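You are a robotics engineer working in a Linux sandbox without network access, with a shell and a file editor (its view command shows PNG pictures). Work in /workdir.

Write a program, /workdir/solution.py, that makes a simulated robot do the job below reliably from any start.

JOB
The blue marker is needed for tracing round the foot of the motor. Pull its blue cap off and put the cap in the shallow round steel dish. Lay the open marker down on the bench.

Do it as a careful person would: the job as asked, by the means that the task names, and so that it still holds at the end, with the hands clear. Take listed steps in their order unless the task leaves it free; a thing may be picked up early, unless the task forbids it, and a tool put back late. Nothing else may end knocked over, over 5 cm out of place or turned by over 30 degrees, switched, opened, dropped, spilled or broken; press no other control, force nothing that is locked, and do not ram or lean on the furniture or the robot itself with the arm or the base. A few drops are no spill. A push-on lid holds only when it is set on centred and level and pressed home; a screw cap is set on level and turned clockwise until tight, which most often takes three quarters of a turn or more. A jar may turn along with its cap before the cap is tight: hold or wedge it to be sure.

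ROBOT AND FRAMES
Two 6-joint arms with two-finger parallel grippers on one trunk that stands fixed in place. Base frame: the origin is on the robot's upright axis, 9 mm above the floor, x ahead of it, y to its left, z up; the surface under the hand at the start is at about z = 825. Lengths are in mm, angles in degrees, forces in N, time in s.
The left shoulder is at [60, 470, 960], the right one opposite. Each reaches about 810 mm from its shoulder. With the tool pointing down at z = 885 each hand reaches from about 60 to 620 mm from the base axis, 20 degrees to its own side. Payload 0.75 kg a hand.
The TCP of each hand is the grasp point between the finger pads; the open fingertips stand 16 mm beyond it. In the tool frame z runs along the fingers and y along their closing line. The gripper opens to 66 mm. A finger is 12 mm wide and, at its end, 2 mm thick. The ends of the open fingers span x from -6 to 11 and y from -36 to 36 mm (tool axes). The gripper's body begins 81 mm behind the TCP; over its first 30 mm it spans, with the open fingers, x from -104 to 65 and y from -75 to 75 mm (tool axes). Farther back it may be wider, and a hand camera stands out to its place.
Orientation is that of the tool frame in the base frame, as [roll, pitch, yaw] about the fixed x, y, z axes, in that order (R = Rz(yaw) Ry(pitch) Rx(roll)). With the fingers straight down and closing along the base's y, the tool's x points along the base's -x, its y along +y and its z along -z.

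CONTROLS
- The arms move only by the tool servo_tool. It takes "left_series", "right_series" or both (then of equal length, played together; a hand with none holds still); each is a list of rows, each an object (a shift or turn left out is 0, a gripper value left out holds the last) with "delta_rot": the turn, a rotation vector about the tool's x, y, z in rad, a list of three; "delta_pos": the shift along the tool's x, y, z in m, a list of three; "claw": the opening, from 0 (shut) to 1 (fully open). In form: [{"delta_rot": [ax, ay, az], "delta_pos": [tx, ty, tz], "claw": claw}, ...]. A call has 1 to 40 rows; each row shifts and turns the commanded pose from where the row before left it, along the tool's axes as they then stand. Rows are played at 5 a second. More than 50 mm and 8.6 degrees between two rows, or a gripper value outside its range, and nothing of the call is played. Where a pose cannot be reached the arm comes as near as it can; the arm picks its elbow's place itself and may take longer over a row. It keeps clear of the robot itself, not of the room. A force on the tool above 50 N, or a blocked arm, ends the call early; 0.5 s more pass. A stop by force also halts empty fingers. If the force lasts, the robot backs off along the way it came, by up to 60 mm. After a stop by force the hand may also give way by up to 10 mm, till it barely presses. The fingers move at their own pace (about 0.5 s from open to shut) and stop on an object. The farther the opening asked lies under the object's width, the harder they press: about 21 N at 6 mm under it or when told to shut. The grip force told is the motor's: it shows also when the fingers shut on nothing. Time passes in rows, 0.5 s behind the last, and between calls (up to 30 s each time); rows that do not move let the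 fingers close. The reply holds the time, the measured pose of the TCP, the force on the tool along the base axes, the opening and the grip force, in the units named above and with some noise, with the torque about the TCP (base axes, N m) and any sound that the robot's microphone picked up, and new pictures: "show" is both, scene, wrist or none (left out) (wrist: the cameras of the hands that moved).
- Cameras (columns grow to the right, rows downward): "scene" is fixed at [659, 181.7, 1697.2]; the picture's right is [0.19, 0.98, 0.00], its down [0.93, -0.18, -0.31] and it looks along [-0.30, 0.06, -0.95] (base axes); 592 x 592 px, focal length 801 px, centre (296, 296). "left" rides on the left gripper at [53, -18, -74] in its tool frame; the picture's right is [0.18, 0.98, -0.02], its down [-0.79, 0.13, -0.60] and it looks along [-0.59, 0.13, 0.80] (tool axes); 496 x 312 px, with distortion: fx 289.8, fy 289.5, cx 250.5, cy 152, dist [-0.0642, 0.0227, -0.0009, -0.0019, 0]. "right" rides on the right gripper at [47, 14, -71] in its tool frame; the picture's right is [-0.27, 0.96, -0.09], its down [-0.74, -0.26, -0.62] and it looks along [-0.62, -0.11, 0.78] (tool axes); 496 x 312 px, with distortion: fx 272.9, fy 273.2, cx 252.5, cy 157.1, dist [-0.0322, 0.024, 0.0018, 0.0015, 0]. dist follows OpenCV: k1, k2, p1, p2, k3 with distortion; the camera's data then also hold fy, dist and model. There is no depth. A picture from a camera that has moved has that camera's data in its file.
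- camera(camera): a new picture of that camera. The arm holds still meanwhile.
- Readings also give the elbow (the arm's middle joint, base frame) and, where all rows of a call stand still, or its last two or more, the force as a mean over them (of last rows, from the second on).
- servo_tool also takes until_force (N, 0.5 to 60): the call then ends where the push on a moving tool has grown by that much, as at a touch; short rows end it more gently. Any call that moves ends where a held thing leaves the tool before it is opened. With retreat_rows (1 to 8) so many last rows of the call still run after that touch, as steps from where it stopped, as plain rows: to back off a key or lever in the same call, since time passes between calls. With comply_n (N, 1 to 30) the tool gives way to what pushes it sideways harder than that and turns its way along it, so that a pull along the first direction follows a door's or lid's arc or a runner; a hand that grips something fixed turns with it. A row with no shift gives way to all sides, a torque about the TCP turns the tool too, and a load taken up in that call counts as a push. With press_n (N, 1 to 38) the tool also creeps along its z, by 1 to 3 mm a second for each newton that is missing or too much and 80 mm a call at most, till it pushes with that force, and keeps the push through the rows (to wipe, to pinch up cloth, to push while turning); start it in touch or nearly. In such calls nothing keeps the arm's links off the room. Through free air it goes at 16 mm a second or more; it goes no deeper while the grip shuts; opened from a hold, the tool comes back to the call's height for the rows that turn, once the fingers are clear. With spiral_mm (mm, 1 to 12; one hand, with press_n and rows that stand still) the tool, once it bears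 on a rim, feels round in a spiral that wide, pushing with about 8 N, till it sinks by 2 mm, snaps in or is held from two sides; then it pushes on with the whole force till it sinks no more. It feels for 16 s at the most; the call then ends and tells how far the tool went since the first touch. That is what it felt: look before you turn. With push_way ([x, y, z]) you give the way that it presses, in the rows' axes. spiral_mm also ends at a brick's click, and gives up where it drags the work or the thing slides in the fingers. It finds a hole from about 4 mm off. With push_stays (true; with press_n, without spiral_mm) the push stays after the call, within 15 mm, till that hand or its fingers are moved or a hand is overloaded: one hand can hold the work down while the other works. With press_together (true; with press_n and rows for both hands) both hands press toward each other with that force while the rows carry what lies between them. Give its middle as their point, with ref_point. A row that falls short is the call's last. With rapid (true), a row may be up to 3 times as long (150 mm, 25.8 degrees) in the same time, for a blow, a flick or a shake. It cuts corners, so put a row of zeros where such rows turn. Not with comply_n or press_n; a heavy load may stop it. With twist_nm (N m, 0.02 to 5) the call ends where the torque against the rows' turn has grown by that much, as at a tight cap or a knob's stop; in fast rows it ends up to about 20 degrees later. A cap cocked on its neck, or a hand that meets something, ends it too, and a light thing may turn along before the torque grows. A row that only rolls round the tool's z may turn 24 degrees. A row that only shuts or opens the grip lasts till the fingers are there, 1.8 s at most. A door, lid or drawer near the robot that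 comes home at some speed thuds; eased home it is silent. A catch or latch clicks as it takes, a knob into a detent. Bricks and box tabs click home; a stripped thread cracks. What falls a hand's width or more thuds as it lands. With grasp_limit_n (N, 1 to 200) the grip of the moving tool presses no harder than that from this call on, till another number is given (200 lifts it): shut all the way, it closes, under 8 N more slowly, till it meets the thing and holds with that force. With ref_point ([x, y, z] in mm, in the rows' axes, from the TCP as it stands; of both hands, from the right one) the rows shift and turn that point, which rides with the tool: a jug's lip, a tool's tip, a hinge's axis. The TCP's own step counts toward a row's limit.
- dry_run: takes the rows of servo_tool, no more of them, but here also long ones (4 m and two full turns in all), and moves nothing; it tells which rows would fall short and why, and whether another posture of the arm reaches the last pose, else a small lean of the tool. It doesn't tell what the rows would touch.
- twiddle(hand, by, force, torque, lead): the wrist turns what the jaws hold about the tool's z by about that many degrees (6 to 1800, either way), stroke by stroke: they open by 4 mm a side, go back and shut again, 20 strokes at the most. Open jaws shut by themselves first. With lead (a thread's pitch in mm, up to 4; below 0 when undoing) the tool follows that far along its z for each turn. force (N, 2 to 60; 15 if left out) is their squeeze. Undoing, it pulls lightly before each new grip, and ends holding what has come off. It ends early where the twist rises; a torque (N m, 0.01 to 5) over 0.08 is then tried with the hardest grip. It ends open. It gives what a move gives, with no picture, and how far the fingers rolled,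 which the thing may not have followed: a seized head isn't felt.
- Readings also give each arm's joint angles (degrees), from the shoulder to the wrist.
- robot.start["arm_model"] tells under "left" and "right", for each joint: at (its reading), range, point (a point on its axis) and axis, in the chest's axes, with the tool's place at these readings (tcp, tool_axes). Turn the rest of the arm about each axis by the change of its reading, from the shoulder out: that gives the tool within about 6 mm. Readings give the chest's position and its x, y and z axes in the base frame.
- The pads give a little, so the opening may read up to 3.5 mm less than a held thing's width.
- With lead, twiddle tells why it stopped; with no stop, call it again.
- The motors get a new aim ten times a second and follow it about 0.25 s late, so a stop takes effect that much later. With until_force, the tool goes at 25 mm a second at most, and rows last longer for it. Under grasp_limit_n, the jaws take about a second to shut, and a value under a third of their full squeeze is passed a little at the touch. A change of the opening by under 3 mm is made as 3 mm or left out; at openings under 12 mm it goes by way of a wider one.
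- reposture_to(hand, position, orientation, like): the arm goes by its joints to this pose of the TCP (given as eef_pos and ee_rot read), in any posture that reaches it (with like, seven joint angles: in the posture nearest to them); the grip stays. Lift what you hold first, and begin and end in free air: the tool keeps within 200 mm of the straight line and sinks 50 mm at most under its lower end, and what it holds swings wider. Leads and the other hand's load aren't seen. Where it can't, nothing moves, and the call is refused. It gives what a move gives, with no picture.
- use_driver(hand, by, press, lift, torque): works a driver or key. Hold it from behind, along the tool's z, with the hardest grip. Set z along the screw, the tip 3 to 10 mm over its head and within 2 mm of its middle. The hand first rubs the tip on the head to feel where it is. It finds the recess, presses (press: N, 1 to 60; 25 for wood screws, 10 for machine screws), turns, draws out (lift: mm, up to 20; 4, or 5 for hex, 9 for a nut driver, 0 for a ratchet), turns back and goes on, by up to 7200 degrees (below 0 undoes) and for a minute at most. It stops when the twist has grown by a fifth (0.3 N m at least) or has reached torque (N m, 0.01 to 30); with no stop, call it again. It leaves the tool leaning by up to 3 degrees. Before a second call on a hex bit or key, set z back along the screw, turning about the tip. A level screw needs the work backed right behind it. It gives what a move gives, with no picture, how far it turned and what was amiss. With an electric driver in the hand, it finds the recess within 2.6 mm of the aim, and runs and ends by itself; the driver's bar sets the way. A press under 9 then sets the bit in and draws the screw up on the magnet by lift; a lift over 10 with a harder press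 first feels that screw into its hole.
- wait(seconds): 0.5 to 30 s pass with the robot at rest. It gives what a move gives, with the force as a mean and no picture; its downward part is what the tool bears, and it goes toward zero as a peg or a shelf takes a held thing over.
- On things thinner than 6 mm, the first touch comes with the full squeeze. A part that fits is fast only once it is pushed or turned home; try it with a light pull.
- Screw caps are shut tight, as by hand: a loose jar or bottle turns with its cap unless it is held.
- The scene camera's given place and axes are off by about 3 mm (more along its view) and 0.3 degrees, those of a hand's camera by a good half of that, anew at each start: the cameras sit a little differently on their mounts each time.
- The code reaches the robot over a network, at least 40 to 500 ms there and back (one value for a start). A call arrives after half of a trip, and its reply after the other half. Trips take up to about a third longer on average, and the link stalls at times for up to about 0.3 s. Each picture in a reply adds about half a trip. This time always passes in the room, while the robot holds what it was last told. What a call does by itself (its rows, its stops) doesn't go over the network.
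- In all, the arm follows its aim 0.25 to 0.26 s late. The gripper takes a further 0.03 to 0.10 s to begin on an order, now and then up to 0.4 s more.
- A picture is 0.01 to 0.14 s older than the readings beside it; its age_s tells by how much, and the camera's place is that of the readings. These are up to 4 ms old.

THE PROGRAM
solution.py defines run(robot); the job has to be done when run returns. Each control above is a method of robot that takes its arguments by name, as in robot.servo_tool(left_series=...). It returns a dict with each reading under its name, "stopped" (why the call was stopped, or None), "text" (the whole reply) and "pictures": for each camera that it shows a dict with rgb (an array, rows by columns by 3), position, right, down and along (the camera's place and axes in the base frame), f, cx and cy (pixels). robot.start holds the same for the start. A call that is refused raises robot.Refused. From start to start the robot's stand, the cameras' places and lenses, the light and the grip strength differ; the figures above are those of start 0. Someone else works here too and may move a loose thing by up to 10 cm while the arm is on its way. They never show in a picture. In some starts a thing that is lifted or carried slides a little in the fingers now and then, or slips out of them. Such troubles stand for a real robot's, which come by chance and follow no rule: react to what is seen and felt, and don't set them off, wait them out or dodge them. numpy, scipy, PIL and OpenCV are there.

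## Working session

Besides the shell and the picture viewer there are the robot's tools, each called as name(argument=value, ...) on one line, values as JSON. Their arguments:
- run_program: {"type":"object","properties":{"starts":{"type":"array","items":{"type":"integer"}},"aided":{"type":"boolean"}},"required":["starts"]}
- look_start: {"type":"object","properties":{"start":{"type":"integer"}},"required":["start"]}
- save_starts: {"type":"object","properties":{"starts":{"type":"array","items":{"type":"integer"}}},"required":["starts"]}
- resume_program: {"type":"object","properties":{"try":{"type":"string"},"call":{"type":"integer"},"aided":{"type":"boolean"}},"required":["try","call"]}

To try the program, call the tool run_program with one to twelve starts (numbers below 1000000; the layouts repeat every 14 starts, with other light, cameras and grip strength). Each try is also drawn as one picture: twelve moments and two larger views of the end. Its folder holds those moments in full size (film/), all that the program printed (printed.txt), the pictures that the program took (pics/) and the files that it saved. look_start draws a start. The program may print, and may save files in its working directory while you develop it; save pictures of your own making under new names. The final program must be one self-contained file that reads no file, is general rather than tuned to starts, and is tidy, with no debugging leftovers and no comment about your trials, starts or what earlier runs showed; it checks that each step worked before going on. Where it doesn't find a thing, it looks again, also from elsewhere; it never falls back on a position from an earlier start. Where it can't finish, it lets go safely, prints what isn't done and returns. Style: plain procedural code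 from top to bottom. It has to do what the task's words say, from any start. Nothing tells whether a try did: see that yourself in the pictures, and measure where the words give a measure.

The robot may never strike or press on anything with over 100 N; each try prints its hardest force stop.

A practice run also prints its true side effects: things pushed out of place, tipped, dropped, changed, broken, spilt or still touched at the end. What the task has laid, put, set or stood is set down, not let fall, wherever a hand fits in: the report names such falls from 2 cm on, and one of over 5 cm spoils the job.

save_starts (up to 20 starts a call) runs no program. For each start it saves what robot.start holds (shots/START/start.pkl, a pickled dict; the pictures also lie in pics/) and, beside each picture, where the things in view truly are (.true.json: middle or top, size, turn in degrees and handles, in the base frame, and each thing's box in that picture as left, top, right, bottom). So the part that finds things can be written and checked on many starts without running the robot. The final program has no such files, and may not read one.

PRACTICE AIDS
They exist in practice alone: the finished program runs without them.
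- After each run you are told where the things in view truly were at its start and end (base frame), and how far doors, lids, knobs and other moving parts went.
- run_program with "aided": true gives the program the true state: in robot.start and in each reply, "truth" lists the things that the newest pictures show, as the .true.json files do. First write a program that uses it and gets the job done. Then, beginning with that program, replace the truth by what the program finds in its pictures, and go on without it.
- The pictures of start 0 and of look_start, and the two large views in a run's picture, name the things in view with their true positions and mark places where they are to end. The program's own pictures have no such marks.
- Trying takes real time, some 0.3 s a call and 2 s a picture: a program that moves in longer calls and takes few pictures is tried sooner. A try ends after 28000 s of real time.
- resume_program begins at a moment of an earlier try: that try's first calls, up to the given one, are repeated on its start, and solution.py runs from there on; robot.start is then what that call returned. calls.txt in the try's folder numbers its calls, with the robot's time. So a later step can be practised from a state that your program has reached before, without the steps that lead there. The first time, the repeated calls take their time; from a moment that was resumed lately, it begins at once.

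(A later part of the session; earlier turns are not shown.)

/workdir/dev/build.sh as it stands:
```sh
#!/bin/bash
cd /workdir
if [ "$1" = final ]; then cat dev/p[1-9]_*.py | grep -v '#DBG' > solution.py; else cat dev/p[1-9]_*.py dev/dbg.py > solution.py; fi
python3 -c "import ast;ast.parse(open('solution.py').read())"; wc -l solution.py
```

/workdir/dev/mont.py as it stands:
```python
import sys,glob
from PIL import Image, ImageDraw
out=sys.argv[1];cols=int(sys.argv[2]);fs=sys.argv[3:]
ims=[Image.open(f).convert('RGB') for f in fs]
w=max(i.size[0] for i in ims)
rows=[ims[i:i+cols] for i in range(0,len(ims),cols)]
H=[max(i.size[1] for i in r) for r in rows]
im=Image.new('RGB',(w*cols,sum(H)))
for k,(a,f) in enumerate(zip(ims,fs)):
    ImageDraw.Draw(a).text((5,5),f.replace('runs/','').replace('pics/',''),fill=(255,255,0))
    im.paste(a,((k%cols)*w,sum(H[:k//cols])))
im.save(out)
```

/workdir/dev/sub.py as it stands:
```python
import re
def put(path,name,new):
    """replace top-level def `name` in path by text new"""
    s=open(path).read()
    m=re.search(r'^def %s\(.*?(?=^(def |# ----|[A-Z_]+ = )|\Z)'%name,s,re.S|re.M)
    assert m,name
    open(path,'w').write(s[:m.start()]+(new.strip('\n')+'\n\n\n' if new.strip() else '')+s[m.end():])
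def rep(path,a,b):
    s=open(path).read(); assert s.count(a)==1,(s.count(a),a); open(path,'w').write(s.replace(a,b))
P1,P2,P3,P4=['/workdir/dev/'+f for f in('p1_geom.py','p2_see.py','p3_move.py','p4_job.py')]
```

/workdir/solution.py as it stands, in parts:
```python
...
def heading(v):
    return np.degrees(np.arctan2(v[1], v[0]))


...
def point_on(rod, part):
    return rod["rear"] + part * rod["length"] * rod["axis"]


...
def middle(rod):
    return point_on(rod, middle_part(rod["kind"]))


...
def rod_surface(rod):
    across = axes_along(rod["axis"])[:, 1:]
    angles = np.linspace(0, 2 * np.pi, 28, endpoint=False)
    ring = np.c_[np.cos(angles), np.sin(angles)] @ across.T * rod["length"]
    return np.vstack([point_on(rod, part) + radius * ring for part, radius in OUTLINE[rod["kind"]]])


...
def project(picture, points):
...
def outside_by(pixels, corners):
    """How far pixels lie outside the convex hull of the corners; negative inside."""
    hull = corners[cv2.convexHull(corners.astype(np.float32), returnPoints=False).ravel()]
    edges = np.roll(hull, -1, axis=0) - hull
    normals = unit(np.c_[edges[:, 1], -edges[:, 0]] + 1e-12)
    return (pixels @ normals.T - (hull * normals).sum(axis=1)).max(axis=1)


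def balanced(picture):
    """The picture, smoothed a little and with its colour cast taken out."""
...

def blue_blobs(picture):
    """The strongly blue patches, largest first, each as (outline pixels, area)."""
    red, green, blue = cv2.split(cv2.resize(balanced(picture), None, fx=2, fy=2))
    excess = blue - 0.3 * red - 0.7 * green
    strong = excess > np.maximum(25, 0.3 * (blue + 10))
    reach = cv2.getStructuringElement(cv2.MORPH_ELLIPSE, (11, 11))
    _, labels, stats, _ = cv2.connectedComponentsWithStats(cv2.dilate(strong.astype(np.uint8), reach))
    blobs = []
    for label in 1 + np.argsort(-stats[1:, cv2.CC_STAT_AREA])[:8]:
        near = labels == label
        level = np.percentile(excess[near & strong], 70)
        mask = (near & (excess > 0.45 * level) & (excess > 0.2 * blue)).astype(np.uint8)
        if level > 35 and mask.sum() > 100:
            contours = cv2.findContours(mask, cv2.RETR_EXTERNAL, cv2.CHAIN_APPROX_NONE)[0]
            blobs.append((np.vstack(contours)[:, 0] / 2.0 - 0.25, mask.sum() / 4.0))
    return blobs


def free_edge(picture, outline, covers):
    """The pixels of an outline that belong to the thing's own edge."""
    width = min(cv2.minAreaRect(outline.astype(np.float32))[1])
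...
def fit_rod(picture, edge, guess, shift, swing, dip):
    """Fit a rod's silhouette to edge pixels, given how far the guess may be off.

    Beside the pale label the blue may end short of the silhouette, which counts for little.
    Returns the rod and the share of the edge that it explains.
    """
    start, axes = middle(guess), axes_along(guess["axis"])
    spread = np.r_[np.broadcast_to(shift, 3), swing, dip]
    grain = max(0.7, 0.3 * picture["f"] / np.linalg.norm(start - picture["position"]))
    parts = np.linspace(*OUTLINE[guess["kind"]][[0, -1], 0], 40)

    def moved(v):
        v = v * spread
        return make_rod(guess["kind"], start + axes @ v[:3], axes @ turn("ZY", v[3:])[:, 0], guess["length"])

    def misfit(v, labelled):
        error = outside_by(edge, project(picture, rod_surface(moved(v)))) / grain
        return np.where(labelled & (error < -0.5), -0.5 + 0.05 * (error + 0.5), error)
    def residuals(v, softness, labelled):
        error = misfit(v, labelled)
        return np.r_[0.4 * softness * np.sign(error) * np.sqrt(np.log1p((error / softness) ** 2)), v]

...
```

View /workdir/runs/009_start2/film.png

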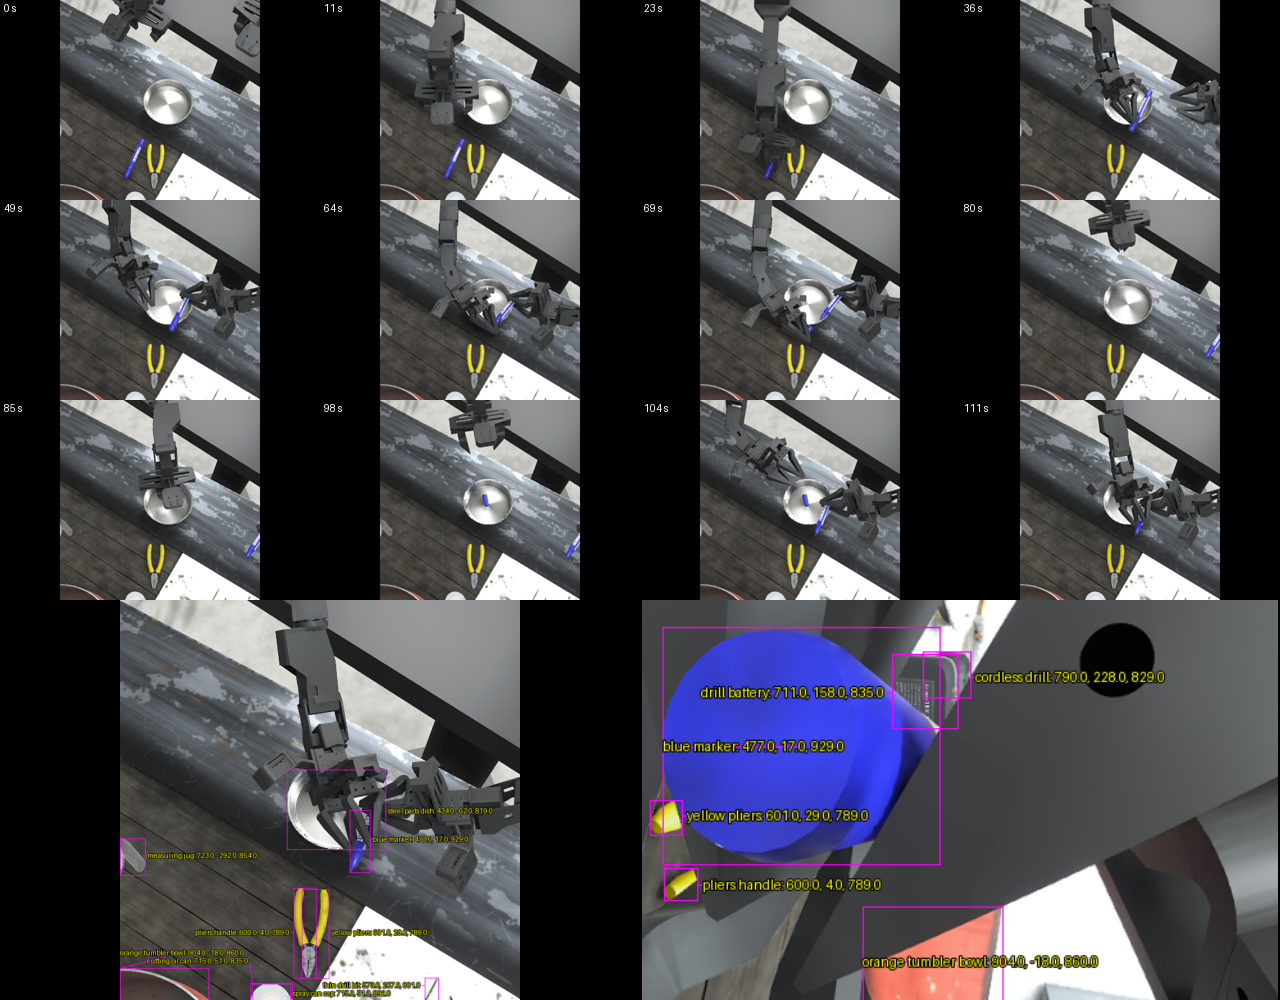

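```bash
cd /workdir/runs/009_start2; python3 ../../dev/mont.py ../../view/a.png 4 fit008.png fit011.png fit021.png fit023.png fit025.png fit032.png fit034.png fit036.png fit038.png pics/049_right.png pics/059_right.png pics/062_right.png pics/068_right.png pics/073_right.png fit064.png fit066.png
```

```text
(no output)
```

View /workdir/view/a.png

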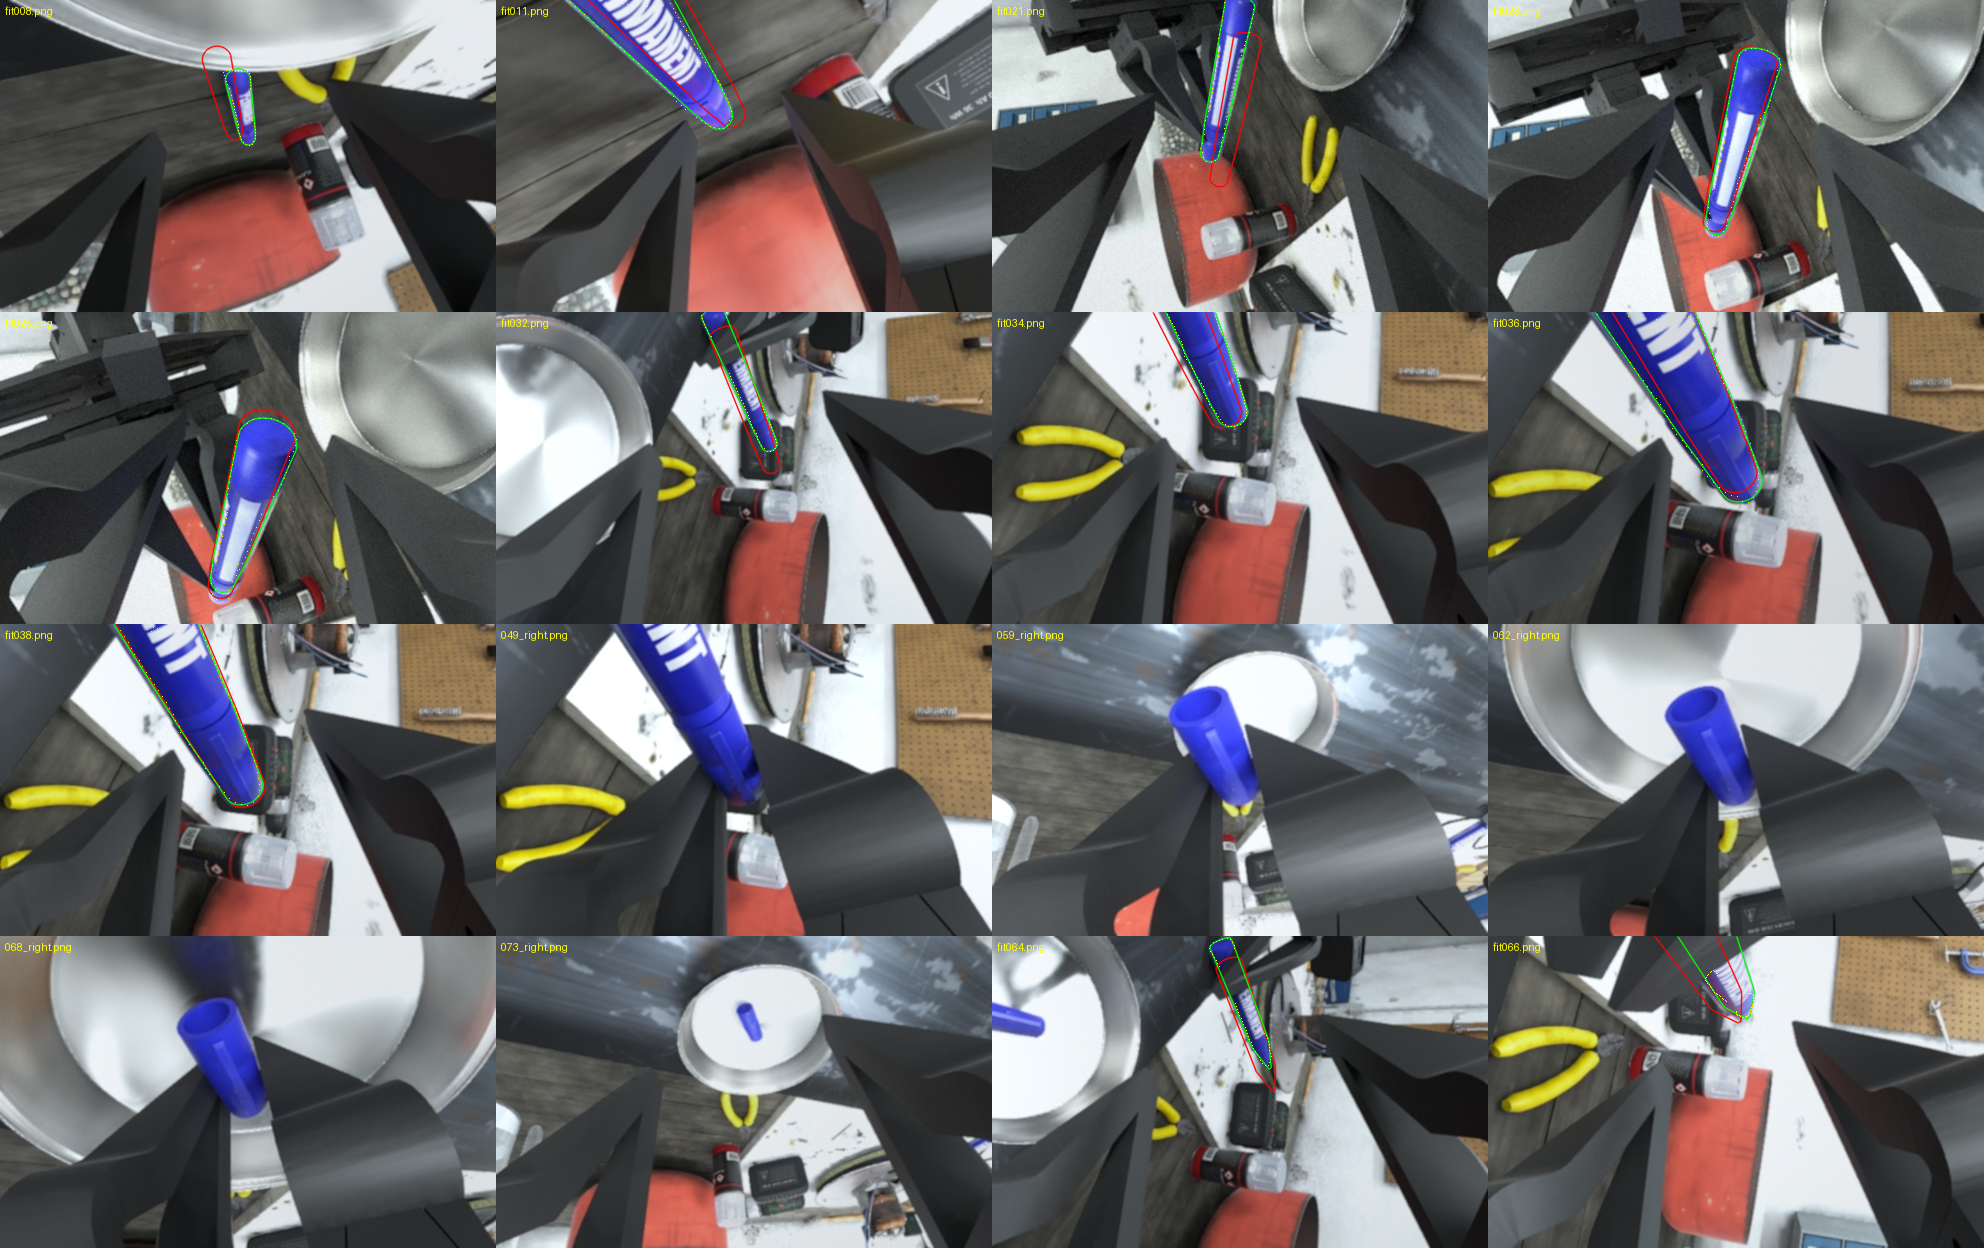

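```bash
cd /workdir && cat > dev/zoom.py <<'E'
import pickle,sys
sys.path.insert(0,'/workdir')
from solution import *
L=pickle.load(open(sys.argv[1]+'/log.pkl','rb'));out=[]
for f in L['fits']:
    if str(f['n']) not in sys.argv[2:]: continue
    p=f['picture'];px=project(p,rod_surface(f['rod']));c=px.clip(0,[496,312]);lo,hi=c.min(0),c.max(0)
    s=min(760/(hi[1]-lo[1]+24),400/(hi[0]-lo[0]+16));o=(lo+hi)/2-np.array([200,380])/s
    im=cv2.warpAffine(np.ascontiguousarray(p['rgb'][...,::-1]),np.array([[s,0,-o[0]*s],[0,s,-o[1]*s]]),(400,760),flags=cv2.INTER_CUBIC)
    cv2.polylines(im,[cv2.convexHull(((px-o)*s).astype(np.int32))],True,(0,255,0),1,cv2.LINE_AA)
    for b,_ in blue_blobs(p):
        for e in b[::3]: cv2.circle(im,tuple(((e-o)*s).astype(int)),1,(0,255,255),-1)
    out.append(im)
cv2.imwrite('/workdir/view/a.png',np.hstack(out))
E
python3 dev/zoom.py runs/009_start2 21 25 34 64
```

```text
(no output)
```

View /workdir/view/a.png

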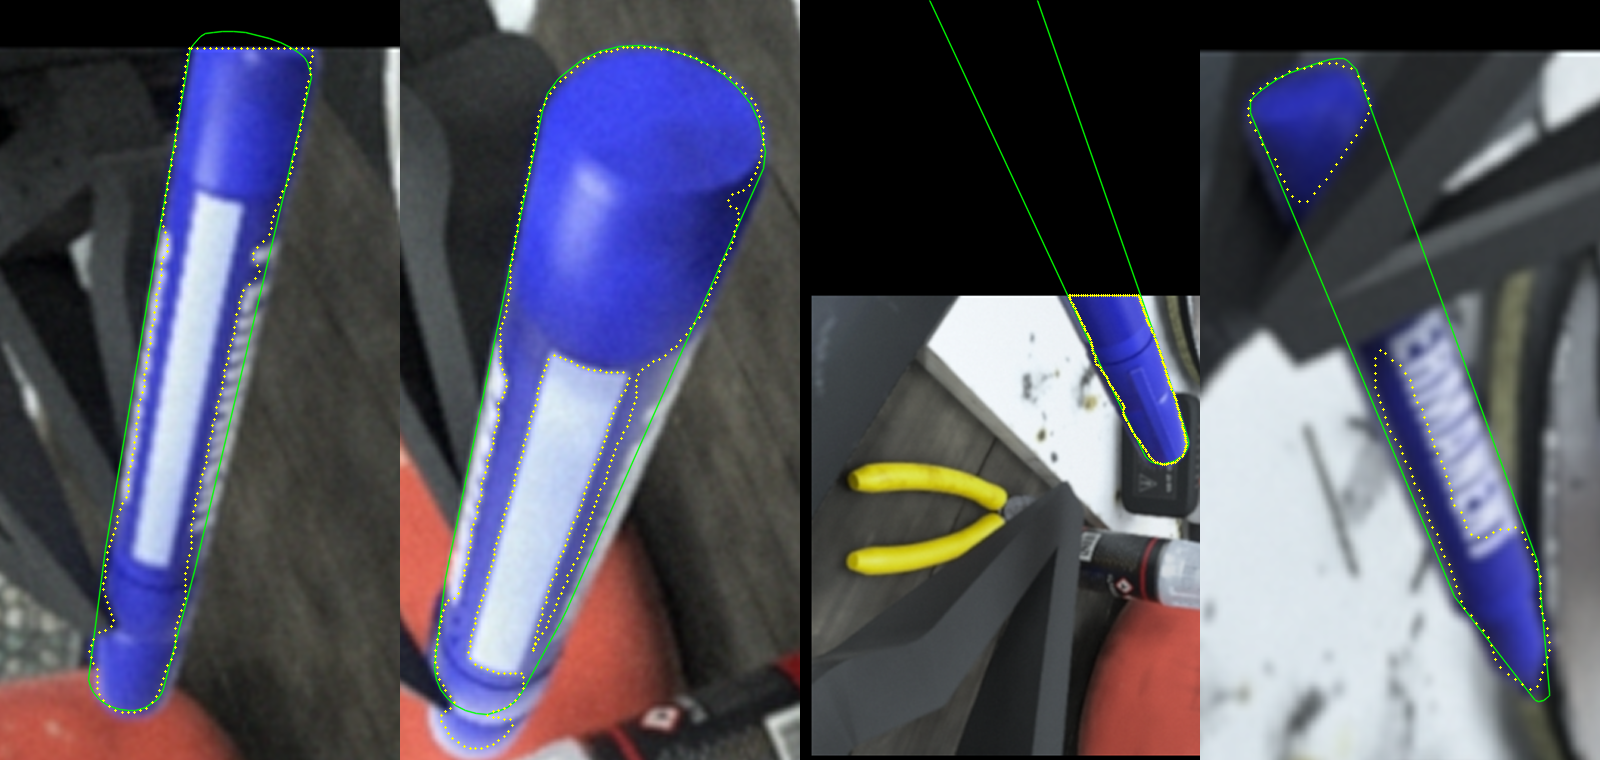

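```bash
cd /workdir/dev && python3 - <<'E'
from sub import *
put(P2,'blue_blobs','''
def blue_blobs(picture):
    """The strongly blue patches, largest first, each as (outline pixels, area)."""
    red, green, blue = cv2.split(cv2.resize(balanced(picture), None, fx=2, fy=2))
    excess = blue - 0.3 * red - 0.7 * green
    strong = excess > np.maximum(25, 0.3 * (blue + 10))
    reach = cv2.getStructuringElement(cv2.MORPH_ELLIPSE, (13, 13))
    inside = excess > np.maximum(0.36 * cv2.dilate(excess, reach) + 0.64 * cv2.erode(excess, reach).clip(-40, 10), 10)
    _, labels, stats, _ = cv2.connectedComponentsWithStats(cv2.dilate(strong.astype(np.uint8), reach))
    blobs = []
    for label in 1 + np.argsort(-stats[1:, cv2.CC_STAT_AREA])[:8]:
        near = labels == label
        mask = (near & inside).astype(np.uint8)
        if np.percentile(excess[near & strong], 70) > 35 and mask.sum() > 100:
            contours = cv2.findContours(mask, cv2.RETR_EXTERNAL, cv2.CHAIN_APPROX_NONE)[0]
            longest = max(map(len, contours))
            outline = np.vstack([contour[:, 0] for contour in contours if len(contour) > 0.2 * longest])
            blobs.append((outline / 2.0 - 0.25, mask.sum() / 4.0))
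    return blobs
''')
rep(P2,'''    grain = max(0.7, 0.3 * picture["f"] / np.linalg.norm(start - picture["position"]))
''','''    grain = 0.5 + 0.3 * picture["f"] / np.linalg.norm(start - picture["position"])
''')
rep(P2,'''        return np.r_[0.4 * softness * np.sign(error) * np.sqrt(np.log1p((error / softness) ** 2)), v]''',
'''        return np.r_[softness * np.sign(error) * np.sqrt(np.log1p((error / softness) ** 2) * 30 / len(edge)), v]''')
E
cd .. && bash dev/build.sh && cat > dev/refit.py <<'E'
import pickle,sys
sys.path.insert(0,'/workdir')
from solution import *
L=pickle.load(open(sys.argv[1]+'/log.pkl','rb'))
for f in L['fits']:
    p=f['picture'];sil=project(p,rod_surface(f['rod']))
    near=[b for b,_ in blue_blobs(p) if np.median(outside_by(b,sil))<5]
    if not near: continue
    e=free_edge(p,np.vstack(near),f['covers'])
    r,s=fit_rod(p,e,f['rod'],20,5,3);f['rod0']=f['rod'];f['rod']=r
    t=[t for t in L['replies'][f['n']-1].get('truth',[]) if t['name']=='blue marker']
    d=np.linalg.norm(point_on(r,.465)-p['position']);dt=np.linalg.norm(np.array(t[0]['centre'])-p['position']) if t else 0
    print(f['n'],f['hand'][0],middle(f['rod0']),middle(r),'head %.1f dip %.1f'%(heading(r['axis']),np.degrees(r['axis'][2])),round(s,2),'dist %.0f true %.0f'%(d,dt))
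pickle.dump(L,open('/tmp/log.pkl','wb'))
E
python3 dev/refit.py runs/009_start2; python3 dev/zoom.py /tmp 21 25 38 64
```

```text
666 solution.py
8 r [647.3 -21.9 789.1] [640.9 -24.5 792.7] head 16.7 dip -1.0 0.89 dist 224 true 206
11 r [645.  -26.4 789.6] [631.5 -29.7 792. ] head 14.5 dip -1.2 1.0 dist 80 true 75
15 r [644.2 -26.8 788.4] [628.  -31.1 789.9] head 15.3 dip 2.1 0.99 dist 72 true 68
21 l [470.8 -10.1 932.3] [465.8  -5.5 934.2] head 11.7 dip -0.3 0.99 dist 184 true 180
23 l [469.7  -8.  931.8] [466.5  -5.  933.7] head 11.9 dip -0.0 0.99 dist 138 true 136
25 l [469.3  -7.5 931.6] [466.9  -4.2 933.7] head 11.3 dip -0.3 0.95 dist 118 true 118
32 r [466.6  27.5 912.7] [465.2  24.  914.3] head -6.1 dip 5.6 1.0 dist 223 true 209
34 r [472.1  31.4 914.5] [463.6  24.1 918.7] head -5.8 dip 4.7 1.0 dist 98 true 84
36 r [467.3  23.4 919.8] [461.4  20.2 922. ] head -2.8 dip 3.7 1.0 dist 55 true 46
38 r [467.8  23.6 919.1] [462.9  21.3 920.9] head -3.5 dip 3.9 1.0 dist 67 true 55
64 r [476.1  32.3 911.9] [475.1  26.5 914.3] head 11.9 dip 3.3 1.0 dist 222 true 209
66 r [477.3  34.3 917.5] [493.7  39.7 916.1] head 14.5 dip 1.7 0.97 dist 121 true 92
```

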